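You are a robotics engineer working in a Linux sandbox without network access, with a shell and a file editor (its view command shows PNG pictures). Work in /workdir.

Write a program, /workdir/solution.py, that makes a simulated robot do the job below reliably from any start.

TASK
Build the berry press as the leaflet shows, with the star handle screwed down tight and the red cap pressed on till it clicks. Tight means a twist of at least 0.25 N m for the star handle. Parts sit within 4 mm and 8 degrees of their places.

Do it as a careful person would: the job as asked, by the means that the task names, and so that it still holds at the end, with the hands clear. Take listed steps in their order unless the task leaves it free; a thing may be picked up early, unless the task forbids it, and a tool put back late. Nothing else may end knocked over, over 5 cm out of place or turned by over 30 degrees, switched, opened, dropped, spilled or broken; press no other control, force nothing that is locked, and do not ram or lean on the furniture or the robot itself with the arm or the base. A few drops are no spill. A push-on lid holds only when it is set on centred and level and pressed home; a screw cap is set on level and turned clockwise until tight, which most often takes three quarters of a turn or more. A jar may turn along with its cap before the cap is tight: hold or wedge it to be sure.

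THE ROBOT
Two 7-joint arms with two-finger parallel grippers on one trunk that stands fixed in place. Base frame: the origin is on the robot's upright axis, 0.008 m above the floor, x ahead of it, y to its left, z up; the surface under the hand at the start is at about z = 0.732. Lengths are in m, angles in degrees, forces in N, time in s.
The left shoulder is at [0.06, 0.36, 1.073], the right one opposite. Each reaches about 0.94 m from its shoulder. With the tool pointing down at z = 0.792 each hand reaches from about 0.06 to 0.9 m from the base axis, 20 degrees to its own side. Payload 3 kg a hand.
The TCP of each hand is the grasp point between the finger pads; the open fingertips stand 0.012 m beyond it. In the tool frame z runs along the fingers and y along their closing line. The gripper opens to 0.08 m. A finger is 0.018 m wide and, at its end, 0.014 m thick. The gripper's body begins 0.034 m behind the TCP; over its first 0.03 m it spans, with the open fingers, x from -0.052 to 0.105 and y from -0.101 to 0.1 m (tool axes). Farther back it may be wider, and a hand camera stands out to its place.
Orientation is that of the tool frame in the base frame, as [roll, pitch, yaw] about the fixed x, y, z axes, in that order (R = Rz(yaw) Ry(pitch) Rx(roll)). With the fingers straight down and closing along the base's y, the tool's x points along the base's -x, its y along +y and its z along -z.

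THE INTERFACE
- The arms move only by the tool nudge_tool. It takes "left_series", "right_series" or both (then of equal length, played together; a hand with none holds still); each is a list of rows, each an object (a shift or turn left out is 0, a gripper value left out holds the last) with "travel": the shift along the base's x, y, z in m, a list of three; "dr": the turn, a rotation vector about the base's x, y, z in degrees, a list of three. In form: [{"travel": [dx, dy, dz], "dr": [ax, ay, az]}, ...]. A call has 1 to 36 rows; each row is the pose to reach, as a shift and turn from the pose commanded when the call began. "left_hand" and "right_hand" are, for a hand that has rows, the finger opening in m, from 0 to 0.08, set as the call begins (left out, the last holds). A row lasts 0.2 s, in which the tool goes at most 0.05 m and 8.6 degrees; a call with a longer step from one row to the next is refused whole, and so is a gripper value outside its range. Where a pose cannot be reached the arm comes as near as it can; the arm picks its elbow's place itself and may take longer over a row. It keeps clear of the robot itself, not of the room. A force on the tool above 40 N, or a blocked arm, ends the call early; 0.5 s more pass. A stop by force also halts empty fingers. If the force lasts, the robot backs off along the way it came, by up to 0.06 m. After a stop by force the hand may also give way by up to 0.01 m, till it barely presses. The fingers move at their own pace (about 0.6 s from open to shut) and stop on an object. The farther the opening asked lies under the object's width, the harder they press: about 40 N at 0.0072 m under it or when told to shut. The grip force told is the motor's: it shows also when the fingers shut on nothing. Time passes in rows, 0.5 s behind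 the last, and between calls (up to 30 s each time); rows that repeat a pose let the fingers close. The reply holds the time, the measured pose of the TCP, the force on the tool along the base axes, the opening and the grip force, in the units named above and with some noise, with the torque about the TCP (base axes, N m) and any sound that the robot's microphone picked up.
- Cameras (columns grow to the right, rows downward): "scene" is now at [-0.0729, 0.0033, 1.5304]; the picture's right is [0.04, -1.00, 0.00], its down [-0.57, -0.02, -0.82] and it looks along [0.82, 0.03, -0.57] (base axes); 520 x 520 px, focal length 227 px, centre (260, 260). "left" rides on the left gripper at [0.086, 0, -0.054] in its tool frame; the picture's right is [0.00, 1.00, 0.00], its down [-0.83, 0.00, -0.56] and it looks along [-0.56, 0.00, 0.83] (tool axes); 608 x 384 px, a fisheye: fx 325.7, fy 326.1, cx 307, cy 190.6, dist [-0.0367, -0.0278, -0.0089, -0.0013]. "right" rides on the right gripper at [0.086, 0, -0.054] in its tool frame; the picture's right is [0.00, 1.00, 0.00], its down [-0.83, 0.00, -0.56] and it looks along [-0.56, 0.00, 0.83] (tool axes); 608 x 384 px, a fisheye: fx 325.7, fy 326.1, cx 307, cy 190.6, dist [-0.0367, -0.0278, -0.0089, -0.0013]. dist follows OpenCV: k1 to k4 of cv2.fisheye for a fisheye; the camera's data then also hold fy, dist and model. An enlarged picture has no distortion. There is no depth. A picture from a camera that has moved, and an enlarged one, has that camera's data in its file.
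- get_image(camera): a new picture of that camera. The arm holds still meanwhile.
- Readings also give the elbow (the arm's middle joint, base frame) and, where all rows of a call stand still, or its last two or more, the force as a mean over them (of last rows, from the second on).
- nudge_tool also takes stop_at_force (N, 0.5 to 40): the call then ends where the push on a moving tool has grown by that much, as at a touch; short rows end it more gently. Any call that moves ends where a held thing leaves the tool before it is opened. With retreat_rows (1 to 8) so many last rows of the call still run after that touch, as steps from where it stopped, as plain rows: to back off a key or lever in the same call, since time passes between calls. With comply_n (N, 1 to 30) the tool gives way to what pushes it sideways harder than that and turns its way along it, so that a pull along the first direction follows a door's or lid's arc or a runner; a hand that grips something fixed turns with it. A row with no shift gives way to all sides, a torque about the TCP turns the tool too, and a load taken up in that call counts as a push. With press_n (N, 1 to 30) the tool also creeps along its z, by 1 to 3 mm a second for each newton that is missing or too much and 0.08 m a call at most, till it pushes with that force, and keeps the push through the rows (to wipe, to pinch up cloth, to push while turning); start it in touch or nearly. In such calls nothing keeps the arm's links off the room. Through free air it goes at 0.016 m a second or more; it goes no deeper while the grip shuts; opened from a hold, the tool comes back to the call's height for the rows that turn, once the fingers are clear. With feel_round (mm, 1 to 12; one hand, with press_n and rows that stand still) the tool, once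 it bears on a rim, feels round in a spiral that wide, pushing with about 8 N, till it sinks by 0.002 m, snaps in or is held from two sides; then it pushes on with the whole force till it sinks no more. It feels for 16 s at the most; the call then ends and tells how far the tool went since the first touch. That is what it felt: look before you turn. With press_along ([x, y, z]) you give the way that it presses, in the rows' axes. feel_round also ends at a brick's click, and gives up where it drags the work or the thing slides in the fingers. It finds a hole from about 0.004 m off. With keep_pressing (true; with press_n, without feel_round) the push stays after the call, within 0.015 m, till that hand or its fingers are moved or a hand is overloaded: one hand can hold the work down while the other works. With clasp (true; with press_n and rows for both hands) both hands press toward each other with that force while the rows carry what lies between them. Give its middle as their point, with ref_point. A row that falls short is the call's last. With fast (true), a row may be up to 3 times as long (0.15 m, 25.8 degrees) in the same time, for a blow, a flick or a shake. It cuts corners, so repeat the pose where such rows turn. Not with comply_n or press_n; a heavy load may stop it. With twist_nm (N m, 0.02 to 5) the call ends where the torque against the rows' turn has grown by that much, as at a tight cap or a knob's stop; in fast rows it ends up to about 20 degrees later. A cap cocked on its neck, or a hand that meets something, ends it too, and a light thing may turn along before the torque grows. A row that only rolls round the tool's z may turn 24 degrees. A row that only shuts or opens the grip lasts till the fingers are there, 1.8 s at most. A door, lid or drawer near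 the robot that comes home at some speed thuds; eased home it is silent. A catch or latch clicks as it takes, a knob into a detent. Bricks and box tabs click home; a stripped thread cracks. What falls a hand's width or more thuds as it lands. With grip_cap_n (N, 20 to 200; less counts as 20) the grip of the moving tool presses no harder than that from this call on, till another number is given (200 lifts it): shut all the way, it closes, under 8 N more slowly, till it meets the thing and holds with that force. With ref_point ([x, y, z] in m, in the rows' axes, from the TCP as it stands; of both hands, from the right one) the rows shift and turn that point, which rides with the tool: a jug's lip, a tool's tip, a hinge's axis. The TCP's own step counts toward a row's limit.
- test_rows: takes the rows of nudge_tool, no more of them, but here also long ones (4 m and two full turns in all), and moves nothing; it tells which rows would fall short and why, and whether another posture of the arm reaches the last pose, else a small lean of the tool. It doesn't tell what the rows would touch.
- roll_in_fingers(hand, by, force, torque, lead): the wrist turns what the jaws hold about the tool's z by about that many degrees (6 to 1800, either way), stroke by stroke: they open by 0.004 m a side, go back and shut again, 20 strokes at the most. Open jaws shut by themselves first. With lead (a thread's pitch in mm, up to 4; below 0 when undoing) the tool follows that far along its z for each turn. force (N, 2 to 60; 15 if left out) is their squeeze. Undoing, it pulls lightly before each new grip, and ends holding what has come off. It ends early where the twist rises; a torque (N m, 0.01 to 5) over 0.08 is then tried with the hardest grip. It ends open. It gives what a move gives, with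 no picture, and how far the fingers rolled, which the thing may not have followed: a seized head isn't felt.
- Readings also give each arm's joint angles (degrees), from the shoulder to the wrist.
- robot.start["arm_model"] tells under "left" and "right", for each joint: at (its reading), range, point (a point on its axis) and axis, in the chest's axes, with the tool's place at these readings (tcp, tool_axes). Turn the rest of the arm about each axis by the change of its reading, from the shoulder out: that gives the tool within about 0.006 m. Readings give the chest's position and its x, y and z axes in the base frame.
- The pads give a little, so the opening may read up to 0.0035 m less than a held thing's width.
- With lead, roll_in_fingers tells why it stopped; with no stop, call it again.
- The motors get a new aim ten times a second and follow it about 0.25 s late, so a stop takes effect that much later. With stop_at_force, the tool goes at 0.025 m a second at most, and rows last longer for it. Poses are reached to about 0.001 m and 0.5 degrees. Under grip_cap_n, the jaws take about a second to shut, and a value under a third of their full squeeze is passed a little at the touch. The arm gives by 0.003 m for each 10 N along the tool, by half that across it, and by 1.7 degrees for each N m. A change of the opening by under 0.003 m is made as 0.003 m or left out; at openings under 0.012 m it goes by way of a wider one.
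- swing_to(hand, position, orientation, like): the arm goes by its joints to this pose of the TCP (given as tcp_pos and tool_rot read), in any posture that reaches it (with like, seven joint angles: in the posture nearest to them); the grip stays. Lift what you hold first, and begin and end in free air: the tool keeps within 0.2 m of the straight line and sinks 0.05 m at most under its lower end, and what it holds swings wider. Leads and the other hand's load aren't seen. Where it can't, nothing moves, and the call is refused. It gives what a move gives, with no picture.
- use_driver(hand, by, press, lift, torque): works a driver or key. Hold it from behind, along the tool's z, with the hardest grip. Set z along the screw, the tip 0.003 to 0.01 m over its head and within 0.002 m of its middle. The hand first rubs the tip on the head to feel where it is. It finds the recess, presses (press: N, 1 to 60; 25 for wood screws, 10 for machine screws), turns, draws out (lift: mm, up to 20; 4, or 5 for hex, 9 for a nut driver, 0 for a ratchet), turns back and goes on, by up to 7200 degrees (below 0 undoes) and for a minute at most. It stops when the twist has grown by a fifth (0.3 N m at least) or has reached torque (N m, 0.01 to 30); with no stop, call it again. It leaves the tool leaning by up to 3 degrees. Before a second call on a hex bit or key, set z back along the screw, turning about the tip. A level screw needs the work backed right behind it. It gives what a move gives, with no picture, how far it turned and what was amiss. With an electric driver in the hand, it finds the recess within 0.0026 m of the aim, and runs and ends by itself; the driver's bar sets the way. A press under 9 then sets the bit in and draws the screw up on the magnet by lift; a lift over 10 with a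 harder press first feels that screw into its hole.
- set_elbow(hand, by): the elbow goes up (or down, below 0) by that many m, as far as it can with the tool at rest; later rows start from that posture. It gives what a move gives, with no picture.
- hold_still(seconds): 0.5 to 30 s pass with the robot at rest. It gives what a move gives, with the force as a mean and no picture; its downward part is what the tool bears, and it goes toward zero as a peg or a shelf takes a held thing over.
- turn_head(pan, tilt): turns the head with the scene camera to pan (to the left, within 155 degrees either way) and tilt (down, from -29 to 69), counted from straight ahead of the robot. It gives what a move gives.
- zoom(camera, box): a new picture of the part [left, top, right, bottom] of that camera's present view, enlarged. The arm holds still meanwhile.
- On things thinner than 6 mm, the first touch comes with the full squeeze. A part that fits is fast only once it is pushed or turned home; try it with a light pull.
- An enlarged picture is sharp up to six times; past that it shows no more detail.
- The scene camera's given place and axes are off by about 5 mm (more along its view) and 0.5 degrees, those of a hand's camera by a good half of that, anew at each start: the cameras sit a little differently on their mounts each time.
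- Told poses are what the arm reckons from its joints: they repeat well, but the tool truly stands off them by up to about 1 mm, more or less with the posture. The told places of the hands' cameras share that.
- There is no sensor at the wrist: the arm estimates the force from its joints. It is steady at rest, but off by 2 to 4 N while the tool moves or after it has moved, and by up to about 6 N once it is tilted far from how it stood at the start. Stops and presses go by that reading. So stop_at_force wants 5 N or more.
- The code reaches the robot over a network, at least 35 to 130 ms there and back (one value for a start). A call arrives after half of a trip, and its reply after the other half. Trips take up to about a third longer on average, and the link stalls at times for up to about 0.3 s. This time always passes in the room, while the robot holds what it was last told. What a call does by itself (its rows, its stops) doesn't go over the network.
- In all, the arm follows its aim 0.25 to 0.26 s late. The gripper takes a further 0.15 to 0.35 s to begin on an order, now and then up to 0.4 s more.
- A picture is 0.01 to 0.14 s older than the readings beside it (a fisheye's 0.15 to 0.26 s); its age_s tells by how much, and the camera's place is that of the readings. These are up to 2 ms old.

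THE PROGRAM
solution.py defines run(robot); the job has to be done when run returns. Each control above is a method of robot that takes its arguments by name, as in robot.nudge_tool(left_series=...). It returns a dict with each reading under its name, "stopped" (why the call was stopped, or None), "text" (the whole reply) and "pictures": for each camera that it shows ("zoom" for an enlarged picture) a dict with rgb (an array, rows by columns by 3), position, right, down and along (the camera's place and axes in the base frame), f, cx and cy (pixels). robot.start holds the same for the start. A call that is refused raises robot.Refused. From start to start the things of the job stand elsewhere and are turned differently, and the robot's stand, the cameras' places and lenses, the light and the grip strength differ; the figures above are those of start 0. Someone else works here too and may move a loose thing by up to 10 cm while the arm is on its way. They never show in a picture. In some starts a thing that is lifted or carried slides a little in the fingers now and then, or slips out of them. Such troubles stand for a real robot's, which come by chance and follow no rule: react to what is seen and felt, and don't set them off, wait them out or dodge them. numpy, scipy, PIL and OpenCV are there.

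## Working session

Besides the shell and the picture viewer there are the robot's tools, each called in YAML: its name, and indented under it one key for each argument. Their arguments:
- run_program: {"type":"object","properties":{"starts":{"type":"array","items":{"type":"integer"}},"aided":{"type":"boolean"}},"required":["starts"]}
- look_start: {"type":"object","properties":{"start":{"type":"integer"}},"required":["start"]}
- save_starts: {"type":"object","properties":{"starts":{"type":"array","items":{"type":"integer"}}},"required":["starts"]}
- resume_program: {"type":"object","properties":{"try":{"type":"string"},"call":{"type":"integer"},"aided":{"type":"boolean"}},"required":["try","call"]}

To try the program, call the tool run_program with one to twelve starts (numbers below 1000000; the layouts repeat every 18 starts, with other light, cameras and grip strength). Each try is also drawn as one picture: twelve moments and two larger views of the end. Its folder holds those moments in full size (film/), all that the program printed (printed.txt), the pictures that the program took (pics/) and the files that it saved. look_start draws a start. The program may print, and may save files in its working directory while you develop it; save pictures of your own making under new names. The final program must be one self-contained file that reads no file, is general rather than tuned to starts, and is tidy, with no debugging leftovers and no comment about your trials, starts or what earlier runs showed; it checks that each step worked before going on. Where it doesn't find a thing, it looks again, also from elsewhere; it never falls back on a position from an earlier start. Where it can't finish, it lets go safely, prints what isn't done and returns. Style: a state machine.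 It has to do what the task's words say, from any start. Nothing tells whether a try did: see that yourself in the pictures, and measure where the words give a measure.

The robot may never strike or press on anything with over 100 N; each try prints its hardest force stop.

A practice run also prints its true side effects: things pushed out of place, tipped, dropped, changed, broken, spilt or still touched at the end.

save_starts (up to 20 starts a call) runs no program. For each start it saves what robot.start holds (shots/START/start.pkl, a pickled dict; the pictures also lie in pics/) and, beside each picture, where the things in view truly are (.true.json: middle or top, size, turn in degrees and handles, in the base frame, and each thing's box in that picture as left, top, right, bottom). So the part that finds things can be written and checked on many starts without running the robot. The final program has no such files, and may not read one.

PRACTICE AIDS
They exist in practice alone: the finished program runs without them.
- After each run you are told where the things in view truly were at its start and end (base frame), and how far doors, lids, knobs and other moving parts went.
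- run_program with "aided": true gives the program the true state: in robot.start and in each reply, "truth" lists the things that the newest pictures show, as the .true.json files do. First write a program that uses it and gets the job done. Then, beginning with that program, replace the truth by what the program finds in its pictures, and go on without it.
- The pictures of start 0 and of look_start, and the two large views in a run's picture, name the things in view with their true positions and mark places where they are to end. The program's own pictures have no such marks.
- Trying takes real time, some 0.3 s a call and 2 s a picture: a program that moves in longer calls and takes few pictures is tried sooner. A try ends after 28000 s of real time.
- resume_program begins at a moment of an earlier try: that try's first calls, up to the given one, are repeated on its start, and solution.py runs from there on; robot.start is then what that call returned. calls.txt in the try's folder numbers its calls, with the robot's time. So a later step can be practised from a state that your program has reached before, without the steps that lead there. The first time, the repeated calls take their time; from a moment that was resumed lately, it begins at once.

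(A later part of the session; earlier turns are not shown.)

```bash
cd /workdir && cat src/b_shapes.py src/d_vision.py
```

```text
# -------------------------------------------------------------------- shapes
# Shapes are given in mm. An edge is a row of a point and the edge's direction there.

def line(first, last, step):
    count = max(1, round(norm(last - first) / step))
    parts = (np.arange(count)[:, None] + 0.5) / count
    return np.hstack([first + parts * (last - first), np.tile(unit(last - first), (count, 1))])


def circle(centre, radius, step):
    around = np.linspace(0, 2 * np.pi, max(8, round(2 * np.pi * radius / step)), endpoint=False)
    outward = np.stack([np.cos(around), np.sin(around), 0 * around], 1)
    return np.hstack([centre + radius * outward, np.cross(UP, outward)])


def polar(radius, degrees, height=0.0):
    return np.array([radius * np.cos(np.radians(degrees)), radius * np.sin(np.radians(degrees)), height])


class Tube:
    """An upright round solid, with a bore or a narrower top if wanted."""

    def __init__(self, outer, bottom, top, bore=0, crown=None, at=(0, 0, 0)):
        sizes = MM * np.array([outer, bottom, top, bore, crown or outer])
        self.outer, self.bottom, self.top, self.bore, self.crown = sizes
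        self.at = MM * np.array(at)

    def radius(self, height):
        return self.outer + (self.crown - self.outer) * (height - self.bottom) / (self.top - self.bottom)

    def gap(self, points):
        x, y, z = (points - self.at).T
        out = np.hypot(x, y)
        wall = np.maximum(out - self.radius(z), self.bore - out if self.bore else -np.inf)
        return np.maximum(wall, np.maximum(self.bottom - z, z - self.top))

    def edges(self, eye, step):
        ends = self.bottom + 0.1 * MM, self.top - 0.1 * MM
        found = [circle(self.at + UP * z, radius, step)
                 for z in ends for radius in (self.radius(z), self.bore) if radius]
        eye = eye - self.at
        aside = np.degrees(np.arccos(np.clip(self.radius(eye[2]) / max(norm(eye[:2]), MM), -1, 1)))
        for side in (aside, -aside) if 0 < aside < 180 else ():
            found.append(line(*(self.at + polar(self.radius(z), bearing(eye) + side, z) for z in ends), step))
        return np.vstack(found)

    def skin(self, step):
        heights = spaced(self.bottom, self.top, 1.5 * step)
        return np.vstack([circle(self.at + UP * z, self.radius(z), step)[:, :3] for z in heights])


class Block:
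    """A convex solid, given by its corners."""

    def __init__(self, corners):
        corners = MM * np.vstack(corners)
        self.planes = np.unique(ConvexHull(corners).equations.round(7), axis=0)
        faces = abs(corners @ self.planes[:, :3].T + self.planes[:, 3]) < 1e-6
        self.lines = [(corners[a], corners[b]) for a, b in combinations(range(len(corners)), 2)
                      if (faces[a] & faces[b]).sum() > 1]

    def gap(self, points):
        return (self.planes[:, :3] @ points.T + self.planes[:, 3:]).max(0)

    def edges(self, eye, step):
        return np.vstack([line(*ends, step) for ends in self.lines])

    def skin(self, step):
        return np.vstack([spaced(*ends, step) for ends in self.lines])


def box(xs, ys, zs):
    return Block(lattice(xs, ys, zs))


class Shape:
    """Solids joined into one, and marks: further straight edges on their surface."""

    def __init__(self, *solids, marks=()):
        self.solids, self.marks = solids, MM * np.array(marks)
        self.skin = np.vstack([solid.skin(4 * MM) for solid in solids])
        self.low, self.high = self.skin.min(0), self.skin.max(0)
        self.size = norm(self.high - self.low)
        self.step = min(MM + self.size / 80, 8 * MM)

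    def gap(self, points, most=0.03):
        """How far the points lie outside the shape at least, counted up to `most`."""
        gaps = np.full(len(points), most)
        near = ((points > self.low - most) & (points < self.high + most)).all(1)
        if near.any():
            gaps[near] = np.min([solid.gap(points[near]) for solid in self.solids], 0, initial=most)
        return gaps

    def hides(self, points, eye):
        """Which of the points the shape hides from an eye."""
        rays = unit(eye - points) + 1e-12
        walls = (np.stack([self.low - MM, self.high + MM])[:, None] - points) / rays
        first, last = walls.min(0).max(1), np.minimum(walls.max(0).min(1), norm(eye - points, axis=1) - 0.03)
        depths = np.r_[0, MM, np.arange(2.5 * MM, self.size, 2.5 * MM)] + np.maximum(first, 0)[:, None]
        which, step = np.nonzero(depths < last[:, None])
        inside = self.gap(points[which] + rays[which] * depths[which, step, None]) < -0.05 * MM
        return np.bincount(which[inside], minlength=len(points)) > 0

    def outline(self, eye, step):
        """The edges that an eye sees of the shape, evenly spaced as it sees them."""
        edges = np.vstack([solid.edges(eye, step) for solid in self.solids]
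                          + [line(*ends, step) for ends in self.marks])
        lengths = norm(np.cross(edges[:, 3:], unit(eye - edges[:, :3])), axis=1)
        edges = edges[np.diff(np.cumsum(lengths).round(), prepend=0) > 0]
        return edges[~self.hides(edges[:, :3], eye)]


@cache
def hand_shape(opening):
    """The gripper with its camera and wrist, in the tool frame, for an opening in whole mm."""
    fingers = []
    for side in (1, -1):
        def across(*offsets):
            return side * (opening / 2 + np.array(offsets))
        fingers += [box((-9, 9), across(0, 14), (-7, 12)),
                    Block([lattice((-9, 9), across(5, 15), [-7]), lattice((-11, 11), across(9, 26), (-20, -34))])]
    return Shape(*fingers,
                 box((-20, 20), (-103, 103), (-100, -34)),
                 box((-52, 0), (-18, 18), (-80, -40)),
                 box((74, 110), (-20, 20), (-87, -53)),
                 Block([lattice([26], (-8, 8), (-100, -88)), lattice([80], (-8, 8), (-80, -68))]),
                 Tube(34, -100, -45, crown=20), Tube(46, -135, -100), Tube(60, -290, -135))


# -------------------------------------------------------------------- seeing

DIRECTIONS = 12


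def crosswise(slants):
    return np.stack([-np.sin(slants), np.cos(slants)], 1)


def votes(slants):
    """Weights for edges that give each direction the same say; they add up to 1, or less for very few."""
    normals = crosswise(slants)
    return (normals @ inv(normals.T @ normals + np.eye(2)) * normals).sum(1) / 2


class View:
    """The edges in one picture, and the camera that took it.

    The mount's pose is how far the camera truly stands off its told place.
    """

    def __init__(self, picture, mount, hand=None):
        self.mount, self.hand, self.rgb = mount, hand, picture["rgb"]
        self.told = shift(*picture["position"])
        axes = np.array([picture[axis] for axis in ("right", "down", "along")])
        self.told[:3, :3] = Rotation.from_matrix(axes.T).as_matrix()
        self.focal = np.array([picture["f"], picture.get("fy", picture["f"])])
        self.centre = np.array([picture["cx"], picture["cy"]]) - 0.5
        self.bend = picture.get("dist")
        self.corner = np.array(self.rgb.shape[1::-1]) - 1
        self.index(*self.find_edges())

    def find_edges(self):
        """The pixels on sharp edges (shadows have soft ones), and each edge's slant."""
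        image = cv2.GaussianBlur(self.rgb.astype(np.float32), (0, 0), 0.9)
        gain = 25 / np.sqrt(cv2.blur(image, (15, 15)) + 15)
        across, down = ((cv2.Sobel(image, -1, *order) * gain).astype(np.int16) for order in ((1, 0), (0, 1)))
        steepness = np.hypot(across, down).max(2)
        least = max(2.5 * np.median(steepness), 18)
        sharp = steepness > 1.8 * cv2.erode(steepness, np.ones((5, 5)))
        rows, columns = np.nonzero(sharp * cv2.Canny(across, down, least, 1.7 * least, L2gradient=True))
        slopes = across[rows, columns] + 1j * down[rows, columns]
        return np.stack([columns, rows], 1), np.angle(-(slopes ** 2).sum(1)) / 2

    def index(self, spots, slants):
        """Keep edges for lookup: in a tree, and as a map of distances for each direction."""
        self.spots, self.slants, self.tree = spots, slants, KDTree(self.features(spots, slants))
        self.distances = np.ones((DIRECTIONS, *self.rgb.shape[:2]), np.uint8)
        for number, layer in enumerate(self.distances):
            columns, rows = spots[np.cos(2 * (slants - np.pi * number / DIRECTIONS)) > 0.83].T
            layer[rows, columns] = 0
            layer[:] = cv2.convertScaleAbs(np.minimum(cv2.distanceTransform(layer, cv2.DIST_L2, 3), 99), alpha=4)
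            layer[[0, -1]] = layer[:, [0, -1]] = 255

    def without(self, things):
        """This view, less the edges that the hand and known things account for."""
        known = np.zeros(self.rgb.shape[:2], np.uint8)
        for thing in filter(None, [*things, self.hand]):
            for solid in thing.shape.solids:
                points = carry(thing.pose, solid.skin(4 * MM))
                pixels = self.project(points[self.shows(points)]).round().astype(np.int32)
                if len(pixels):
                    cv2.fillConvexPoly(known, cv2.convexHull(pixels), 1)
        kept = cv2.dilate(known, np.ones((5, 5)))[self.spots[:, 1], self.spots[:, 0]] == 0
        rest = copy(self)
        rest.index(self.spots[kept], self.slants[kept])
        return rest

    @staticmethod
    def features(pixels, slants):
        return np.column_stack([pixels, 3 * np.cos(2 * slants), 3 * np.sin(2 * slants)])

    @property
    def pose(self):
        return self.told @ self.mount.pose

    @property
    def eye(self):
        return self.pose[:3, 3]

    def scale(self, point):
        """Pixels to the metre at a point."""
        return self.focal[0] / norm(point - self.eye, axis=-1)

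    def project(self, points):
        points = within(self.pose, points)
        if self.bend is None:
            return points[..., :2] / points[..., 2:] * self.focal + self.centre
        out = np.hypot(points[..., :1], points[..., 1:2]) + 1e-12
        off = np.minimum(np.arctan2(out, points[..., 2:]), 1.2)
        return points[..., :2] * (off / out * np.polyval([*self.bend[::-1], 1], off * off)) * self.focal + self.centre

    def shows(self, points):
        pixels = self.project(points)
        return ((pixels > 3) & (pixels < self.corner - 3)).all(1) & (angle(points - self.eye, self.pose[:3, 2]) < 57)

    def edges(self, thing, others):
        """The edges of a thing that the picture should show, in the thing's frame."""
        edges = thing.shape.outline(within(thing.pose, self.eye), thing.shape.step)
        points = carry(thing.pose, edges[:, :3])
        shown = self.shows(points)
        for other in [*others, self.hand]:
            if other not in (thing, None):
                shown[shown] = ~other.hides(points[shown], self.eye)
        return edges[shown]

    def draw(self, edges, poses):
        """Where the edges come to lie in the picture for each pose, and their slants."""
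        turned = poses[:, :3, :3].transpose(0, 2, 1)
        points = edges[:, :3] @ turned + poses[:, None, :3, 3]
        pixels = self.project(points)
        along = self.project(points + 0.1 * MM * edges[:, 3:] @ turned) - pixels
        return pixels, np.arctan2(along[..., 1], along[..., 0])

    def likeness(self, edges, poses, slack):
        """For each pose, the share of the edges that lie on the picture's, give or take the slack."""
        if not len(edges):
            return np.zeros(len(poses))
        pixels, slants = self.draw(edges[::len(edges) // 120 + 1], poses)
        columns, rows = np.clip(pixels + 0.5, 0, self.corner).astype(int).T
        layers = np.rint(slants.T * (DIRECTIONS / np.pi)).astype(int) % DIRECTIONS
        worth = np.exp(-(np.arange(256) / 4 / (1 + slack * self.scale(poses[0, :3, 3]))) ** 2)
        return votes(slants[0]) @ worth[self.distances[layers, rows, columns]]

    def matches(self, edges, pose, slack):
        """Which edges the picture shows, their slants, and the ways in pixels to where it shows them."""
        (pixels,), (slants,) = self.draw(edges, pose[None])
        far, nearest = self.tree.query(self.features(pixels, slants))
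        return far < 1.2 + slack * self.scale(carry(pose, edges[:, :3])), slants, self.spots[nearest] - pixels

    def misses(self, edges, pose, slack):
        """The edges' points that have a match, their miss in pixels, and how a shift would change it."""
        found, slants, ways = self.matches(edges, pose, slack)
        points, normals = carry(pose, edges[found, None, :3]), crosswise(slants[found])
        moved = (self.project(points + 1e-5 * np.eye(3)) - self.project(points)) / 1e-5
        return points[:, 0], (ways[found] * normals).sum(1), (moved @ normals[..., None])[..., 0]


class Doubt:
    """How far a thing may be off its pose: in mm along and degrees about the axes of a frame."""

    def __init__(self, thing, travel, spin, frame=None):
        self.thing, self.start, self.off = thing, thing.pose, np.zeros(6)
        self.frame = shift(*thing.place) if frame is None else frame
        self.spread = np.r_[np.multiply(travel, [MM] * 3), np.radians(spin) * np.ones(3)]

    def poses(self, offs):
        steps = offs * self.spread
        motions = np.tile(np.eye(4), (len(steps), 1, 1))
        motions[:, :3, :3], motions[:, :3, 3] = Rotation.from_rotvec(steps[:, 3:]).as_matrix(), steps[:, :3]
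        return self.frame @ motions @ inv(self.frame) @ self.start

    def settle(self, off):
        self.off, self.thing.pose = off, self.poses(off[None])[0]

    def slopes(self, frame, points, pulls):
        pulls = pulls @ frame[:3, :3]
        return np.hstack([pulls, np.cross(within(frame, points), pulls)]) * self.spread


def scatter(doubt, views, others):
    """Try many poses within the doubt, ever closer round the best ones."""
    chance, thing = np.random.default_rng(0), doubt.thing
    reach = doubt.spread[:3].max() + doubt.spread[3:].max() * thing.shape.size / 4
    best, width = np.zeros((30, 6)), 1.0
    while width == 1 or width * reach > 0.8 * MM:
        offs = np.vstack([best, np.repeat(best, 20, 0) + width * chance.normal(size=(600, 6))])
        poses = doubt.poses(offs)
        scores = np.mean([view.likeness(view.edges(thing, others), poses, width * reach / 4) for view in views], 0)
        best = offs[np.argsort(0.002 * (offs ** 2).sum(1) - scores)[:30]]
        doubt.settle(best[0])
        width *= 0.6


def refine(doubts, views, others):
    """Least squares on the edges, for things and camera mounts alike."""
    mounts = [view.mount for view in views]
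    pairs = [(view, doubt.thing) for view in views for doubt in doubts if doubt.thing not in mounts]
    for count, slack in enumerate(MM * np.array([2, 1.5, 1, 1, 0.7, 0.7, 0.5, 0.5])):
        if count % 4 == 0:
            outlines = [view.edges(thing, others) for view, thing in pairs]
        slopes, wanted = [np.eye(6 * len(doubts))], [-doubt.off for doubt in doubts]
        for (view, thing), edges in zip(pairs, outlines):
            points, misses, pulls = view.misses(edges, thing.pose, slack)
            weights = 4 / np.sqrt(len(edges) + 20) / np.hypot(1, 2 * misses / (1 + slack * view.scale(points)))
            pulls = pulls * weights[:, None]
            slopes.append(np.hstack([doubt.slopes(doubt.frame, points, pulls) if doubt.thing is thing
                                     else doubt.slopes(view.pose, points, -pulls) * (doubt.thing is view.mount)
                                     for doubt in doubts]))
            wanted.append(misses * weights)
        steps = np.linalg.lstsq(np.vstack(slopes), np.concatenate(wanted))[0]
        for doubt, step in zip(doubts, steps.reshape(-1, 6)):
            doubt.settle(doubt.off + step)


def agreement(thing, views, others):
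    """The share of a thing's edges that the pictures bear out; the worst picture counts.

    A crease between two faces may not show in flat light, so only a missing contour counts against it.
    """
    shares = []
    for view in views:
        edges = view.edges(thing, others)
        behind = edges[:, :3] + MM * unit(edges[:, :3] - within(thing.pose, view.eye))
        found, slants, _ = view.matches(edges, thing.pose, 0.5 * MM)
        due = found | (thing.shape.gap(behind) > -0.15 * MM)
        shares.append(votes(slants[due]) @ found[due])
    return min(shares)


def fit(doubt, views, others):
    """Move a thing to where the pictures show it, and tell how well they do."""
    scatter(doubt, views, others)
    refine([doubt], views, others)
    return agreement(doubt.thing, views, others)


def calibrate(thing, views, others):
    """Find an upright thing and the cameras' mounts together, from views all round it."""
    mounts = list(dict.fromkeys(view.mount for view in views))
    slopes, wanted = [0.1 * np.eye(3 * len(mounts), 3 * len(mounts) + 3)], [np.zeros(3 * len(mounts))]
    for view in views:
        fit(Doubt(thing, 7, (0.01, 0.01, 2)), [view], others)
        slopes.append(np.hstack([-view.pose[:3, :3] * (mount is view.mount) for mount in mounts] + [np.eye(3)]))
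        wanted.append(thing.place)
    *offsets, place = np.linalg.lstsq(np.vstack(slopes), np.concatenate(wanted))[0].reshape(-1, 3)
    thing.pose = placed(thing.pose, place)
    for mount, offset in zip(mounts, offsets):
        mount.pose = mount.pose @ shift(*offset)
    refine([Doubt(thing, 5, (0.01, 0.01, 2))] + [Doubt(mount, 4, 0.4) for mount in mounts], views, others)
    return agreement(thing, views, others)


def likely_poses(views, shape, lies, spots, count):
    """The most promising poses for a shape that lies in one of some ways on one of the spots."""
    poses, scores = [], []
    cells = np.unique((spots - spots.min(0)) // 0.23, axis=0, return_inverse=True)[1]
    for lie, cell in product(lies, np.unique(cells)):
        batch, score = np.tile(lie, (np.sum(cells == cell), 1, 1)), 1
        batch[:, :3, 3] += spots[cells == cell]
        for view in views:
            edges = shape.outline(within(batch.mean(0), view.eye), 2.5 * shape.step)
            score = score * view.likeness(edges, batch, 2 * MM + shape.size / 100)
            kept = np.argsort(-score)[:len(batch) // 20 + 3]
            batch, score = batch[kept], score[kept]
        poses.append(batch)
        scores.append(score)
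    poses, scores = np.vstack(poses), np.concatenate(scores)
    for _ in range(count):
        best = poses[scores.argmax()]
        yield best
        scores[(norm((poses - best)[:, :2, 3], axis=1) < 0.015) & (angle(poses[:, :3, 2], best[:3, 2]) < 25)] = -1
```

```bash
cd /workdir && cat src/e_kin.py src/f_arm.py src/g_scene.py
```

```text
# ---------------------------------------------------------------- kinematics

class Linkage:
    """One arm's joints, for many postures at once. Angles are in radians here.

    The ranges are narrowed to postures with the elbow well bent and the wrist not flipped.
    """

    SEEDS = np.radians([[0, 30, 0, 90, 0, 60, 0], [0, 40, 0, 130, 0, -25, 0]])

    def __init__(self, model, chest):
        self.rest = np.radians(model["at"])
        self.low, self.high = np.radians(model["range"]).T
        self.low[3:6] = np.radians([44, -125, -30])
        self.high[4] = np.radians(125)
        self.points = carry(chest, model["point"])
        self.axes = unit(np.array(model["axis"]) @ chest[:3, :3].T)
        self.tool = shift(*model["tcp"])
        self.tool[:3, :3] = Rotation.from_matrix(np.array(model["tool_axes"]).T).as_matrix()
        self.tool = chest @ self.tool
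        self.shoulder = self.points[0]

    def forward(self, joints):
        """The tool's poses, and a point on each joint's axis with that axis."""
        frame = np.tile(np.eye(4), (len(joints), 1, 1))
        points, axes = [], []
        for point, axis, turned in zip(self.points, self.axes, (joints - self.rest).T):
            points.append(frame[:, :3, :3] @ point + frame[:, :3, 3])
            axes.append(frame[:, :3, :3] @ axis)
            step = np.tile(np.eye(4), (len(joints), 1, 1))
            step[:, :3, :3] = Rotation.from_rotvec(turned[:, None] * axis).as_matrix()
            step[:, :3, 3] = point - step[:, :3, :3] @ point
            frame = frame @ step
        return frame @ self.tool, np.stack(points, 1), np.stack(axes, 1)

    def solve(self, poses, near=None):
        """Postures for the poses, and their strain (infinite where out of reach)."""
        seeds = self.SEEDS if near is None else near[None]
        joints = np.tile(seeds, (len(poses), 1))
        poses = np.repeat(poses, len(seeds), 0)
        if near is None:
            joints[:, 0] = np.radians(bearing((poses[:, :3, 3] - self.shoulder).T)) * self.axes[0, 2]
        middle, half = (self.high + self.low) / 2, (self.high - self.low) / 2
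        for count in range(32):
            tool, points, axes = self.forward(joints)
            miss = np.hstack([(poses - tool)[:, :3, 3], 0.3 * (poses - tool)[:, :3, 2]])
            slope = np.concatenate([np.cross(axes, tool[:, None, :3, 3] - points),
                                    0.3 * np.cross(axes, tool[:, None, :3, 2])], 2)
            ease = -0.2 * ((joints - middle) / half) ** 5 - joints * [0, 0, 0.3, 0, 0, 0, 0]
            ease *= (count < 24) * np.array([1, 1, 1, 1, 1, 1, 0])
            wanted = miss - np.einsum("nji,nj->ni", slope, ease)
            square = slope.transpose(0, 2, 1) @ slope + np.eye(6) * (1e-2 if count < 8 else 1e-4)
            step = ease + (slope @ np.linalg.solve(square, wanted[..., None]))[..., 0]
            step /= np.maximum(1, abs(step).max(1, keepdims=True) / 0.4)
            joints = np.clip(joints + step, self.low, self.high)
        tool, _, axes = self.forward(joints)
        have, want = tool[:, :3, 0], poses[:, :3, 0]
        joints[:, 6] += np.arctan2((np.cross(have, want) * axes[:, 6]).sum(1), (have * want).sum(1))
        joints[:, 6] = (joints[:, 6] - middle[6] + np.pi) % (2 * np.pi) + middle[6] - np.pi
        room = np.degrees(np.minimum(joints - self.low, self.high - joints))
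        strain = 2 * np.exp(-room / 14).sum(1) + 0.3 * joints[:, 2] ** 2 + 0.2 * joints[:, 4] ** 2
        strain[(norm(miss, axis=1) > MM) | (room[:, 6] < 6)] = np.inf
        better = np.arange(0, len(poses), len(seeds)) + strain.reshape(-1, len(seeds)).argmin(1)
        return joints[better], strain[better]

    def forearm(self, joints):
        """The centres of balls of FOREARM_RADIUS that cover the forearm in one posture."""
        _, (points,), (axes,) = self.forward(joints[None])
        back, inward = unit(points[3] - points[5]), axes[5] * self.axes[0, 2]
        return points[5] + lattice((0, 0.07, 0.14, 0.21), (0, 0.065)) @ np.stack([back, inward])


# ------------------------------------------------------------------- the arms

FOREARM_RADIUS = 0.055
WIDE_OPEN = 0.08
FINGERTIP = 0.012
CAMERA_MOUNT = shift(0.086, 0, -0.054) @ turn("y", -34.2) @ turn("z", 90)


class Trouble(Exception):
    """A step did not work out."""


class Obstacles:
    """What an arm has to keep clear of."""

    def __init__(self, bench, things):
        self.bench, self.things = bench, things
        self.points = np.vstack([thing.skin for thing in things] + [bench.place])

    def gap(self, body, graze=0.0):
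        """The least gap to a thing that moves; it may come nearer to the bench by `graze`."""
        return min(body.gap(self.points).min(), self.bench.gap(body.skin).min() + graze)

    def forearm_gap(self, balls):
        return min(cdist(balls, self.points).min(), self.bench.gap(balls, 0.15).min()) - FOREARM_RADIUS


class Link:
    """The robot and its latest readings."""

    def __init__(self, robot):
        self.robot, self.readings, self.sounds = robot, dict(robot.start), []

    def call(self, control, **arguments):
        try:
            reply = getattr(self.robot, control)(**arguments)
        except self.robot.Refused as refusal:
            raise Trouble(f"{control} was refused: {refusal}") from refusal
        self.readings.update(reply)
        self.sounds += [row for row in reply["text"].splitlines() if row.startswith("heard")]
        return reply


@dataclass
class Stance:
    """A pose of a tool that is in reach and has room."""
    cost: float = np.inf
    tool: np.ndarray = None
    joints: np.ndarray = None
    lift: float = 0.0       # by how much it had to be raised for that

    def __bool__(self):
        return self.tool is not None


class Arm:
    def __init__(self, link, side):
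        self.link, self.side = link, side
        chest = shift(*link.readings["chest position"])
        chest[:3, :3] = np.array(link.readings["chest axes"]).T
        self.linkage = Linkage(link.readings["arm_model"][side], chest)
        self.home = shift(0.42, 0.5 if side == "left" else -0.5, 1.07) @ leaning(180, 0)
        self.mount = Thing(None, np.eye(4))
        self.load = None  # what it holds, with its pose in the tool frame

    def reading(self, name):
        return np.array(self.link.readings[f"{self.side}_{name}"], float)

    @property
    def pose(self):
        return shift(*self.reading("tcp_pos")) @ turn("xyz", self.reading("tool_rot"))

    @property
    def joints(self):
        return np.radians(self.reading("joint angles"))

    @property
    def opening(self):
        return float(self.reading("width"))

    def view(self):
        picture = self.link.call("get_image", camera=self.side)["pictures"][self.side]
        return View(picture, self.mount, Thing(hand_shape(round(self.opening / MM)), self.pose))

    def gap(self, obstacles, tool, joints, opening, load=None, graze=0.0):
        """The room that the arm, and its load, would have in a pose."""
        gap = obstacles.gap(Thing(hand_shape(round(opening / MM)), tool), graze)
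        if gap > 0 and load:
            gap = min(gap, obstacles.gap(Thing(load.shape, tool @ load.pose)))
        if gap > 0:
            gap = min(gap, obstacles.forearm_gap(self.linkage.forearm(joints)) - 6 * MM)
        return gap

    def stance(self, tools, opening, obstacles, lifts, hover, limit=np.inf):
        """The easiest of some poses to come down to from `hover` above, raised as little as need be."""
        best = Stance(limit)
        tools = [tool for tool in tools if tool[2, 2] < -0.25]
        if not tools:
            return Stance()
        postures, strains = self.linkage.solve(tools + [raised(tool, hover) for tool in tools])
        costs = (strains + 0.04 * norm(postures - self.joints, axis=1)).reshape(2, -1).max(0)
        for index in np.argsort(costs):
            if costs[index] >= best.cost:
                break
            for lift in lifts[::-1]:
                tool = raised(tools[index], lift)
                if self.gap(obstacles, tool, postures[index], opening, graze=MM) < 1.5 * MM:
                    break
                room = self.gap(obstacles, tool, postures[index], opening, graze=0.02)
                cost = costs[index] + 60 * (lift - lifts[0]) + 0.5 * np.exp(-room / 0.008)
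                if cost < best.cost:
                    best = Stance(cost, tool, postures[index], lift)
        return best or Stance()

    def rows(self, poses):
        rows, spin, start = [], np.zeros(3), self.pose
        for pose in poses:
            travel, short = change(start, pose)
            spin = min(short, short - 2 * np.pi * unit(short), key=lambda way: norm(way - spin))
            rows.append({"travel": travel.tolist(), "dr": np.degrees(spin).tolist()})
        return {f"{self.side}_series": rows}

    def reaches(self, poses):
        some = poses[::-(len(poses) // 36 + 1)][::-1]
        return "every row is in reach" in self.link.call("test_rows", **self.rows(some))["text"]

    def is_at(self, pose, slack=0.005):
        travel, spin = change(self.pose, pose)
        return norm(travel) + 0.05 * norm(spin) < slack

    def follow(self, poses, opening=None, **options):
        """Go through the poses, till something stops the arm. Gives the last reply."""
        if opening is not None:
            options[f"{self.side}_hand"] = float(np.clip(opening, 0, WIDE_OPEN))
        for first in range(0, len(poses), 30):
            stretch = poses[first:first + 30]
            reply = self.link.call("nudge_tool", **self.rows(stretch), **options)
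            if reply["stopped"] or not self.is_at(stretch[-1]):
                break
        return reply

    def move(self, goal, opening=None, step=0.03, **options):
        """Go straight to a pose and settle there."""
        return self.follow(through([self.pose, goal], step) + [goal] * 2, opening, **options)

    def lower(self, goal, force=9):
        """Go gently to a pose. Tells how far from it a touch has stopped the tool."""
        stopped = self.move(goal, step=0.003, stop_at_force=force)["stopped"]
        return norm(change(self.pose, goal)[0]) if stopped or not self.is_at(goal) else 0.0

    def grip(self, opening):
        self.follow([self.pose] * 5, opening)

    def back_off(self):
        self.grip(self.opening + 0.007)
        self.move(raised(self.pose, np.clip(self.home[2, 3] - self.pose[2, 3], 0, 0.05)))

    def ways(self, goal, joints, obstacles, opening):
        """Paths up, across and down to a pose that keep clear of everything, the lowest first."""
        start = self.pose
        for height in max(start[2, 3], goal[2, 3]) + np.arange(0, 0.3, 0.025):
            first, last = raised(start, height - start[2, 3]), raised(goal, height - goal[2, 3])
            (before,), _ = self.linkage.solve([first], self.joints)
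            (after,), _ = self.linkage.solve([last], joints)
            postures = spaced(before, after, 0.1)
            tools = self.linkage.forward(postures)[0]
            straight = np.linspace(first[:3, 3], last[:3, 3], len(tools))
            for across in [placed(*pair) for pair in zip(tools, straight)], list(tools):
                if all(self.gap(obstacles, *state, opening, self.load) > 0.015 for state in zip(across, postures)):
                    yield through([start, first]) + through([first, *across[1:-1], last]) + through([last, goal])

    def travel(self, goal, joints, obstacles, opening=None):
        """Go to a pose, in a posture like the given one, over whatever is in between."""
        widest = max(self.opening, opening or 0)
        for way in islice(self.ways(goal, joints, obstacles, widest), 6):
            if self.reaches(way):
                stopped = self.follow(way + [goal] * 2, opening)["stopped"]
                break
        else:
            stopped = self.swing(goal, joints, obstacles) or self.move(goal, opening)["stopped"]
        if stopped or not self.is_at(goal):
            raise Trouble(f"the {self.side} hand did not arrive: {stopped or 'it fell short'}")

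    def swing(self, goal, joints, obstacles):
        """Change the posture, high above the work, and end above a pose."""
        height = obstacles.bench.place[2] + 0.36
        self.move(raised(self.pose, max(0, height - self.pose[2, 3])))
        above = raised(goal, max(0, height - goal[2, 3]))
        return self.link.call(
            "swing_to", hand=self.side, position=above[:3, 3].tolist(), like=np.degrees(joints).tolist(),
            orientation=Rotation.from_matrix(above[:3, :3]).as_euler("xyz", degrees=True).tolist())["stopped"]

    def go_home(self, obstacles):
        if not self.is_at(self.home):
            self.travel(self.home, self.linkage.solve([self.home])[0][0], obstacles)

    def go_look(self, target, distance, like, obstacles, aside=0):
        """Bring the camera to where it sees a point, turned much like a given pose.

        With `aside`, the point is seen that far to the left or right of the picture's middle.
        """
        tools, costs = [], []
        turned = [like] + [leaning(*angles) for angles in product(range(0, 360, 30), (0, 20, 40, 60))]
        for tool, side, farther in product(turned, {aside, -aside}, (0, 0.04, 0.09)):
            camera = tool @ CAMERA_MOUNT @ turn("y", side)
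            eye = target - (distance + farther) * camera[:3, 2]
            tools.append(nudged(tool, eye - camera[:3, 3]))
            hidden = any(thing.hides(target[None], eye)[0] for thing in obstacles.things)
            costs.append(2 * norm(change(like, tool)[1]) + 10 * farther + 5 * hidden)
        postures, strains = self.linkage.solve(np.array(tools))
        for index in np.argsort(costs + strains)[:np.isfinite(strains).sum()]:
            if self.gap(obstacles, tools[index], postures[index], WIDE_OPEN, self.load) > 0.02:
                return self.travel(tools[index], postures[index], obstacles, None if self.load else WIDE_OPEN)
        raise Trouble(f"the {self.side} hand finds no place to look from")


# ------------------------------------------------------------------ the scene

class Scene:
    """Where the board, the pan and the parts are. A part that is lost or held has no pose."""

    TILE = 88   # an enlarged picture of so many pixels is still sharp

    def __init__(self, link):
        self.link, self.mount = link, Thing(None, np.eye(4))
        self.bench, self.rack = Thing(Shape(BOARD, TABLE, BEHIND_BOARD)), Thing(RACK)
        self.pan = Part(PAN.shape, kind=PAN)
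        self.parts = [Part(kind.shape, kind=kind) for kind in [STAVE] * 8 + [HOOP, PLATE, SPACER, WASHER, HANDLE, CAP]]

    def first(self, kind):
        return next(part for part in self.parts if part.kind is kind)

    def things(self, *apart):
        return [thing for thing in (self.rack, self.pan, *self.parts) if thing.pose is not None and thing not in apart]

    def obstacles(self, *apart):
        return Obstacles(self.bench, self.things(*apart))

    def glance(self):
        return View(self.link.call("get_image", camera="scene")["pictures"]["scene"], self.mount)

    def overview(self):
        """The head camera's view of all that the arms can reach, put together from enlarged pictures."""
        whole = self.glance()
        corners = whole.project(np.vstack([lattice((0.36, 1.02), (-0.66, 0.66), [0.73]), [0.9, 0, 0.95]]))
        count = np.minimum(np.ceil(np.ptp(corners, axis=0) / self.TILE), whole.corner // self.TILE).astype(int)
        first = (corners.min(0) + corners.max(0) - count * self.TILE) / 2
        left, top = np.clip(first, 0, whole.corner - count * self.TILE).astype(int).tolist()
        tiles = [[self.link.call("zoom", camera="scene", box=[x, y, x + self.TILE, y + self.TILE])["pictures"]["zoom"]
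                  for x in range(left, left + count[0] * self.TILE, self.TILE)]
                 for y in range(top, top + count[1] * self.TILE, self.TILE)]
        rgb = np.vstack([np.hstack([tile["rgb"] for tile in row]) for row in tiles])
        return View({**tiles[0][0], "rgb": rgb}, self.mount)

    def find_pan(self, view):
        known = self.pan.pose is not None
        middle = self.pan.place if known else np.array([0.7, 0, 0.745])
        spots = middle + lattice(spaced(-0.26, 0.26, 0.005), spaced(-0.32, 0.32, 0.005), [0])
        found = Thing(PAN.shape, next(likely_poses([view], PAN.shape, PAN.rests, spots, 1)))
        if fit(Doubt(found, (5, 5, 1 if known else 8), (0.01, 0.01, 8)), [view], []) < PAN.clarity:
            raise Trouble("the pan is not to be seen")
        self.move_pan(found.pose)
        self.orient_pan([view])

    def orient_pan(self, views):
        """The slots look alike; the spout and the posts tell which way round the pan stands."""
        def shown(pose):
            return sum(agreement(Thing(SPOUT_AND_POSTS, pose), [view], []) for view in views)
        self.pan.pose = max((self.pan.pose @ turned for turned in turns(8)), key=shown)

    def move_pan(self, pose):
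        for part in self.parts:
            if part.mounted:
                part.pose = pose @ inv(self.pan.pose) @ part.pose
        self.pan.pose = pose

    def track_pan(self, views, hidden_by=()):
        """Correct the pan's pose a little. Tells whether it is still there."""
        found = Thing(PAN.shape, self.pan.pose)
        others = [*self.things(self.pan), *hidden_by]
        there = fit(Doubt(found, (2, 2, 0.5), (0.01, 0.01, 1)), views, others) > PAN.clarity
        if there:
            self.move_pan(found.pose)
        return there

    def find_board(self, view):
        spots = self.pan.place + lattice(*[spaced(-0.18, 0.18, 0.006)] * 2, [0])
        lies = rests(0, headings=range(-24, 25, 2))
        boards = [Thing(BOARD_WITH_STAVES, pose) for pose in likely_poses([view], BOARD_WITH_STAVES, lies, spots, 2)]
        shares = [fit(Doubt(board, (4, 4, 0.2), (0.01, 0.01, 1)), [view], [self.pan]) for board in boards]
        if max(shares) < 0.5:
            raise Trouble("the board with the staves is not to be seen")
        self.bench.pose = self.rack.pose = boards[np.argmax(shares)].pose
        for stave, pose in zip(self.parts, self.stands(STAVE)):
            stave.pose = pose

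    def find_leaflet(self, views):
        """The leaflet stands behind the board. Unless it is found, the arms keep out of all that room."""
        spots = carry(self.bench.pose, lattice(spaced(0.21, 0.36, 0.004), spaced(-0.4, 0, 0.004), [-9 * MM]))
        lies = rests(0, headings=bearing(self.bench.pose[:3, 0]) + np.arange(-12, 13))
        leaflet = Thing(LEAFLET, next(likely_poses(views, LEAFLET, lies, spots, 1)))
        if fit(Doubt(leaflet, (4, 4, 0.2), (0.01, 0.01, 1)), views, []) > 0.55:
            room = carry(inv(self.bench.pose) @ leaflet.pose, MM * LEAFLET_CORNERS * [1.03, 1.04, 1.03] - [0.01, 0, 0])
            self.bench.shape = Shape(BOARD, TABLE, Block(room / MM))

    def stands(self, kind):
        """Free places where a kind of part can stand: the rack's holders, or the table before the board."""
        if kind is STAVE:
            poses = [shift(*holder * MM, 0.045) @ turn("z", 90) for holder in HOLDERS]
        else:
            poses = [shift(-0.21, y, -9 * MM) @ kind.rests[0] for y in (0, -0.14, 0.14)]
        obstacles = self.obstacles(self.rack)
        stands = [Thing(kind.shape, self.bench.pose @ pose) for pose in poses]
        return [stand.pose for stand in stands if obstacles.gap(stand, graze=0.03) > 0.01]

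    def spots(self, views):
        """Points of the board and the table that the views show."""
        spots = lattice(spaced(-0.36, 0.3, 0.004), spaced(-0.53, 0.53, 0.004), [0.0])
        spots = spots[self.bench.shape.gap(spots + [-0.01, 0, MM]) > 0]
        spots[:, 2] -= TABLE.gap(spots) * (BOARD.gap(spots) > MM)
        spots = carry(self.bench.pose, spots)
        return spots[np.all([view.shows(spots) & (view.scale(spots) > 700) for view in views], 0)]

    def search(self, part, views, lies, spots, known):
        """Look for a part on some spots, but not where known things show. Tells whether it is there."""
        rough = [view.without(known) for view in views]
        poses = [part.last_seen, *(likely_poses(rough, part.shape, lies, spots, 4 * len(views)) if len(spots) else ())]
        trials = [Thing(part.shape, pose) for pose in poses if pose is not None]
        most, obstacles = part.kind.clarity + 0.1 / len(views), self.obstacles(self.rack)
        for trial in trials:
            share = fit(Doubt(trial, (4, 4, 2 * len(views)), 3 if part.kind is HOOP else 12), views, self.things(part))
            if share > most and obstacles.gap(trial, graze=0.01) > -3.5 * MM:
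                most, part.pose = share, trial.pose
        return part.pose is not None

    def search_all_over(self, part, views, lies):
        return self.search(part, views, lies, self.spots(views), self.things())

    def search_nearby(self, part, views):
        """Look for a part that has fallen, any way up and also on top of the rack or the pan."""
        spots = self.spots(views)
        spots = spots[norm((spots - part.last_seen[:3, 3])[:, :2], axis=1) < 0.085][::2]
        on_pan = spots[norm(spots - self.pan.place, axis=1) < 0.09]
        spots = np.vstack([spots, spots + 0.011 * UP, on_pan + 0.027 * UP])
        return self.search(part, views, any_rests(part.kind), spots, self.things(self.rack, self.pan))

    def take_stock(self, view, held=None):
        """See which loose parts are still where they were, and look for the others upright."""
        loose = [part for part in self.parts if not part.mounted and part is not held]
        for part in loose:
            if part.pose is not None:
                trial, others = Thing(part.shape, part.pose), self.things(part)
                if len(view.edges(trial, others)) > 40 and fit(Doubt(trial, 2, 1), [view], others) < 0.5:
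                    part.lose(part.pose)
        for part in sorted(loose, key=lambda part: -part.shape.size):
            upright = [pose for pose in part.kind.rests if pose[2, 2] > 0.9]
            if part.pose is None and upright:
                self.search_all_over(part, [view], upright)

    def free_seats(self, kind):
        """The seats still open for a kind of part, those far from the rack first."""
        taken = [part.seat for part in self.parts if part.mounted]
        seats = [seat for seat in kind.seats if not any(seat is other for other in taken)]
        return sorted(seats, key=lambda seat: (inv(self.rack.pose) @ self.pan.pose @ seat)[1, 3])

    def misfit(self, part):
        """How far a part is beside and above its seat, and by how much it leans."""
        off = inv(self.pan.pose @ part.seat) @ part.pose
        lean = min(angle((off @ turned)[:3, 2], UP) for turned in part.kind.turns)
        return norm(off[:2, 3]), off[2, 3], lean
```

```bash
cd /workdir && cat dev/debug.py mk.sh p.sh ed.py; cat dev/lg.py; cat dev/dry.py dev/d2.py
```

```text
# ---- development only
import pickle,time,traceback
np.set_printoptions(suppress=True,linewidth=200,precision=1)
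_B=None;_log=[];_truth=[]
_NAMES={'pan':'pan','stave':'stave','hoop':'hoop','pressing plate':'plate','spacer':'block','washer':'washer','star handle':'handle','red cap':'cap'}
def _t(): return _B.link.readings['time_s']
_call=Link.call;_n=[0]
def _dcall(s,c,**a):
    r=_call(s,c,**a);_n[0]+=1
    ex=[x for x in r['text'].split('\n') if not x.startswith(('left_','right_','chest','head','time_s')) and 'joints allow' not in x and 'every row' not in x]
    if c in('zoom','get_image'):
        if r.get('truth'):
            if c=='get_image': _truth[:]=r['truth']
        S=_B.scene;h=a['camera']
        A={x.side:x for x in _B.arms}.get(h)
        p=dict(next(iter(r['pictures'].values())));del p['rgb']
        _log.append(dict(n=_n[0],state=_st[0],cam=h,pic=p,truth=r.get('truth'),tool=A and A.pose,opening=A and A.opening,load=A and A.load and A.load.pose,mount=(A or S).mount.pose,
            pan=S.pan.pose,bench=S.bench.pose,parts=[p.pose for p in S.parts],part=_B.part and S.parts.index(_B.part)))
    elif ex or r['stopped'] or c in('swing_to',):
        h=_B.arm.side
        print('   ',_t(),'#',_n[0],c,[x.split('; the commanded')[0][:150] for x in ex],r.get(h+'_tcp_pos'),r.get(h+'_contact_force'),r.get(h+'_width'))
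    return r
Link.call=_dcall
_vinit=View.__init__;_fits=[]
def _dv(s,*a):
    _vinit(s,*a);s.n=_n[0]
View.__init__=_dv
_SH={id(k.shape):k.name for k in(PAN,STAVE,HOOP,PLATE,SPACER,WASHER,HANDLE,CAP)};_SH[id(RACK)]='rack';_SH[id(BOARD_WITH_STAVES)]='board'
_fit=fit
def fit(doubt,views,others):
    q=_fit(doubt,views,others);t=doubt.thing
    _fits.append(dict(n=_n[0],state=_st[0],name=_SH.get(id(t.shape)),views=[v.n for v in views],start=doubt.start,frame=doubt.frame,spread=doubt.spread,pose=t.pose,q=q,others=[(_SH.get(id(o.shape)),o.pose) for o in others if o is not t]))
    k=[k for k in(PAN,STAVE,HOOP,PLATE,SPACER,WASHER,HANDLE,CAP) if k.shape is t.shape]
    if k and views[0].hand is not None and _st[0]!='calibrate' and (_st[0]!='find' or q>.55):
        n=_NAMES[k[0].name];c=carry(t.pose,[0,-.012,.085]) if n=='pan' else t.place
        T=[x for x in _truth if x['name'].split()[-1]==n];d=change(doubt.start,t.pose);F=doubt.frame[:3,:3]
        s=f"      #{_n[0]} fit {n} v{len(views)} q{q:.2f} moved {d[0]@F*1000} {np.degrees(d[1]@F)} tilt {angle(t.pose[:3,2],UP):.0f}"
        if T:
            x=min(T,key=lambda x:norm(c-x['centre']));s+=f"/{x['tilt']} err {(c-x['centre'])*1000}"
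        print(s)
    return q
_st=['']
def _wrap(name):
    f=getattr(Build,name)
    def g(s):
        _st[0]=name
        print(_t(),'#',_n[0],name.upper(),s.part.kind.name if s.part else '',s.arm.side[0],np.degrees(s.arm.joints).round().astype(int),'w',s.arm.opening,'cpu',round(time.process_time()),
              f'cost {s.grasp.cost:.2f} lift {s.grasp.lift*1000:.0f} hold {s.part.kind.holds.index(s.hold) if s.hold in s.part.kind.holds else -1}' if name in('pick','insert') else '')
        return f(s)
    g.__name__=name;setattr(Build,name,g)
for _k in 'survey calibrate arrange find approach pick carry insert inspect screw press finish recover give_up park settle'.split():
    if hasattr(Build,_k): _wrap(_k)
_mis=Scene.misfit
def _dmis(s,p):
    r=_mis(s,p);print('      misfit',np.array(r)*[1000,1000,1]);return r
Scene.misfit=_dmis
def run(robot):
    global _B
    _B=Build(robot)
    try: _B.run()
    except Exception: print(traceback.format_exc())
    pickle.dump(_log,open('log.pkl','wb'));pickle.dump(_fits,open('fits.pkl','wb'))
    print(' '*2500)
#!/bin/sh
cd /workdir; cat src/[a-h]_*.py > solution.py; [ "$1" = final ] || cat dev/debug.py >> solution.py
python -c "import solution"; wc -l solution.py
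#!/bin/sh
# p.sh run [from] [lines]
sed 's/ *$//' runs/$1/printed.txt | tail -n +${2:-1} | head -${3:-400} | cut -c1-${4:-230}
import glob
def sub(old,new,n=1):
    fs=[f for f in sorted(glob.glob('/workdir/src/*.py'))+['/workdir/dev/debug.py'] if old in open(f).read()]
    assert len(fs)==1,(fs,old[:80])
    s=open(fs[0]).read();assert n==0 or s.count(old)==n,(s.count(old),old[:80])
    open(fs[0],'w').write(s.replace(old,new))
def between(a,b,new):
    fs=[f for f in sorted(glob.glob('/workdir/src/*.py')) if a in open(f).read()];assert len(fs)==1,(fs,a)
    s=open(fs[0]).read();i=s.index(a);j=s.index(b,i+1) if b else len(s)
    open(fs[0],'w').write(s[:i]+new+s[j:])
import pickle,glob,time,sys,os
os.environ['OMP_NUM_THREADS']=os.environ['OPENBLAS_NUM_THREADS']='1'
from PIL import Image
for f in sorted(glob.glob('/workdir/src/[a-h]_*.py')): exec(compile(open(f).read(),f,'exec'))
np.set_printoptions(suppress=True,linewidth=200,precision=2)
KINDS={k.name:k for k in(PAN,STAVE,HOOP,PLATE,SPACER,WASHER,HANDLE,CAP)}
SH={n:k.shape for n,k in KINDS.items()};SH['rack']=RACK;SH['board']=BOARD_WITH_STAVES
ORDER=[STAVE]*8+[HOOP,PLATE,SPACER,WASHER,HANDLE,CAP]
class Run:
    def __init__(s,d):
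        d='/workdir/runs/'+d;s.d=d;log=pickle.load(open(d+'/log.pkl','rb'))
        fs=sorted((f for f in glob.glob(d+'/pics/*.png') if '/000_' not in f),key=lambda f:int(f.split('/')[-1].split('_')[0]))
        if len(fs)!=len(log): print('pics',len(fs),len(log))
        for l,f in zip(log,fs): l['file']=f
        s.log={l['n']:l for l in log}
        s.fits=pickle.load(open(d+'/fits.pkl','rb')) if os.path.exists(d+'/fits.pkl') else []
    def pic(s,n): l=s.log[n];return dict(l['pic'],rgb=np.array(Image.open(l['file']).convert('RGB')))
    def view(s,n):
        l=s.log[n];m=Thing(None,l['mount'])
        if l['cam']=='scene':
            T=[]
            while 'zoom' in s.log[n]['file']: T.insert(0,s.pic(n));n-=1
            rows={}
            for t in T: rows.setdefault(round(t['cy']),[]).append(t['rgb'])
            return View(dict(T[0],rgb=np.vstack([np.hstack(r) for r in rows.values()])),m)
        return View(s.pic(n),m,Thing(hand_shape(round(l['opening']/MM)),l['tool']))
    def things(s,n):
        l=s.log[n]
        return [Thing(sh,p) for sh,p in [(RACK,l['bench']),(PAN.shape,l['pan'])]+[(k.shape,p) for k,p in zip(ORDER,l['parts'])] if p is not None]
    def fit(s,n,name=None,k=0):
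        f=[f for f in s.fits if f['n']==n and name in(None,f['name'])][k]
        return f,[s.view(v) for v in f['views']],[Thing(SH[a],p) for a,p in f['others'] if a]
    def doubt(s,f):
        d=Doubt(Thing(SH[f['name']],f['start']),1,1,f['frame']);d.spread=f['spread'];return d
def overlay(v,things,others=(),size=380,crop=True,marks=True):
    P=np.vstack([v.project(t.skin) for t in things]);c=(P.min(0)+P.max(0))/2;h=np.ptp(P,axis=0).max()*.6+6
    if not crop: c=v.corner/2;h=v.corner.max()/2
    k=size/(2*h);M=np.array([[k,0,size/2-k*c[0]],[0,k,size/2-k*c[1]]])
    im=cv2.warpAffine(v.rgb,M,(size,size),flags=cv2.INTER_CUBIC)
    for u in (v.spots*k+M[:,2]).round().astype(int):
        if marks and 0<=u[0]<size and 0<=u[1]<size: im[u[1],u[0]]=(0,255,255)
    for t in things:
        e=v.edges(t,others)
        if not len(e) or not marks: continue
        for u in v.project(carry(t.pose,e[:,:3])): cv2.circle(im,tuple((u*k+M[:,2]).round().astype(int).tolist()),1,(255,0,0),-1)
        for u in v.project(v.misses(e,t.pose,.0005)[0]): cv2.circle(im,tuple((u*k+M[:,2]).round().astype(int).tolist()),1,(0,0,255),-1)
    return im if v.hand is None else im[::-1,::-1].copy()
def sheet(ims,cols,out='/workdir/a.png'):
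    ims=list(ims)
    while len(ims)%cols: ims.append(ims[0]*0)
    Image.fromarray(np.vstack([np.hstack(ims[i:i+cols]) for i in range(0,len(ims),cols)])).save(out)
def err(a,b):
    t,r=change(b,a);return np.r_[t*1000,np.degrees(r)].round(1)
if __name__=='__main__':
    ims=[]
    for a in sys.argv[1:]:
        if '_start' in a: R=Run(a);continue
        n,_,name=a.partition(':');f,V,O=R.fit(int(n),next((k for k in SH if name and name in k),None))
        ims+=[overlay(v,[Thing(SH[f['name']],f['pose'])],O) for v in V]
    sheet(ims,min(len(ims),4))
import pickle,glob,json,sys,time
for f in sorted(glob.glob('/workdir/src/[a-h]_*.py')): exec(compile(open(f).read(),f,'exec'))
np.set_printoptions(suppress=True,linewidth=200,precision=2)
class R: pass
def make(s):
    r=R();r.start=pickle.load(open(f'/workdir/shots/{s}/start.pkl','rb'));B=Build(r);S=B.scene
    tr=json.load(open(f'/workdir/shots/{s}/pics/000_scene.true.json'))['things'];T={t['name'].split()[-1]:t for t in tr}
    z0=T['pan']['foot_top_z'][0];S.pan.pose=shift(*T['pan']['centre'][:2],z0)@turn('z',T['pan']['yaw'])@shift(0,.012)
    c=np.mean([t['centre'] for t in tr if 'stave' in t['name']],0)
    S.bench.pose=S.rack.pose=P=shift(c[0],c[1],z0)@turn('z',(T['stave']['yaw']%180)-90)@shift(0,-.223)
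    for p,h in zip(S.parts,HOLDERS): p.pose=P@shift(*h*MM,.045)@turn('z',90)
    for p,n in zip(S.parts[8:],'hoop plate block washer handle cap'.split()):
        if n not in T: continue
        t=T[n];q=within(P,t['centre']);k=np.argmin(abs(abs(q[:2])-[.128,.39]));o=P[:3,k]*np.sign(q[k])
        p.pose=nudged(shift(*t['centre'])@turn('z',t['yaw']),spin=np.cross(UP,o)*np.radians(t['tilt']))
    S.bench.shape=Shape(BOARD,TABLE,Block(LEAFLET_CORNERS*[1.03,1.04,1.03]+[260,-260,-9]))
    def use(a): B.arm=a
    B.use=use
    return B,S
if __name__=='__main__':
  for s in sys.argv[1:]:
    B,S=make(s);t0=time.time();st=B.best_stand();d=change(S.pan.pose,st)
    o=f'{s:>3} {B.hardship([S.pan.pose,st])} {(d[0][:2]*1000).round()} {np.degrees(d[1][2]):.0f} {time.time()-t0:.0f}s |';S.pan.pose=st
    while B.next_part()==B.approach:
        p=B.part
        try:
            B.plan(p);put=B.put_stance(B.arm,p,B.hold)
            if not put: o+=' PARK';raise Trouble()
            p.seat=min(p.kind.seats,key=lambda s:norm((S.pan.pose@s-put.tool@inv(B.hold.tool))[:3,3]))
            o+=f' {B.arm.side[0]}{p.kind.holds.index(B.hold)}:{B.grasp.cost:.1f}/{put.cost-60*(put.lift-p.kind.proud-MM):.1f}/{put.lift*1000:.0f}'
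        except Trouble as e: o+=' FAIL';p.seat=S.free_seats(p.kind)[0]
        p.pose=S.pan.pose@p.seat;p.mounted=True
        if p.kind in(HOOP,CAP):
            o+=' poke '+str(np.array([min(a.stance([S.pan.pose@t@f for f in fingertips(.053 if p.kind is HOOP else .0574,.083 if p.kind is HOOP else .078)],0,S.obstacles(S.first(HOOP)),[0],HOVER).cost for a in B.arms) for t in turns(8)]).round(1).max())
    print(o,round(time.time()-t0),flush=True)
from dry import *
for s in sys.argv[1:]:
    B,S=make(s);S.pan.pose=B.best_stand()
    for n in (9,14):
        for p,seat in zip(S.parts[:n],STAVE.seats+[p.kind.seats[0] for p in S.parts[8:]]): p.pose=S.pan.pose@seat
        O=S.obstacles(S.first(HOOP))
        for t in turns(8):
            F=[S.pan.pose@t@f for f in fingertips(*((.053,.083) if n==9 else (.064,.078)))]
            c=np.array([min(a.stance([f],0,O,[0],HOVER).cost for a in B.arms) for f in F]).round(1)
            print(s,n,round(bearing((S.pan.pose@t)[:3,0])),c,np.array([O.gap(Thing(hand_shape(0),f))*1000 for f in F]).round(1))
```

```bash
cd /workdir && ./mk.sh
```

```text
1605 solution.py
```

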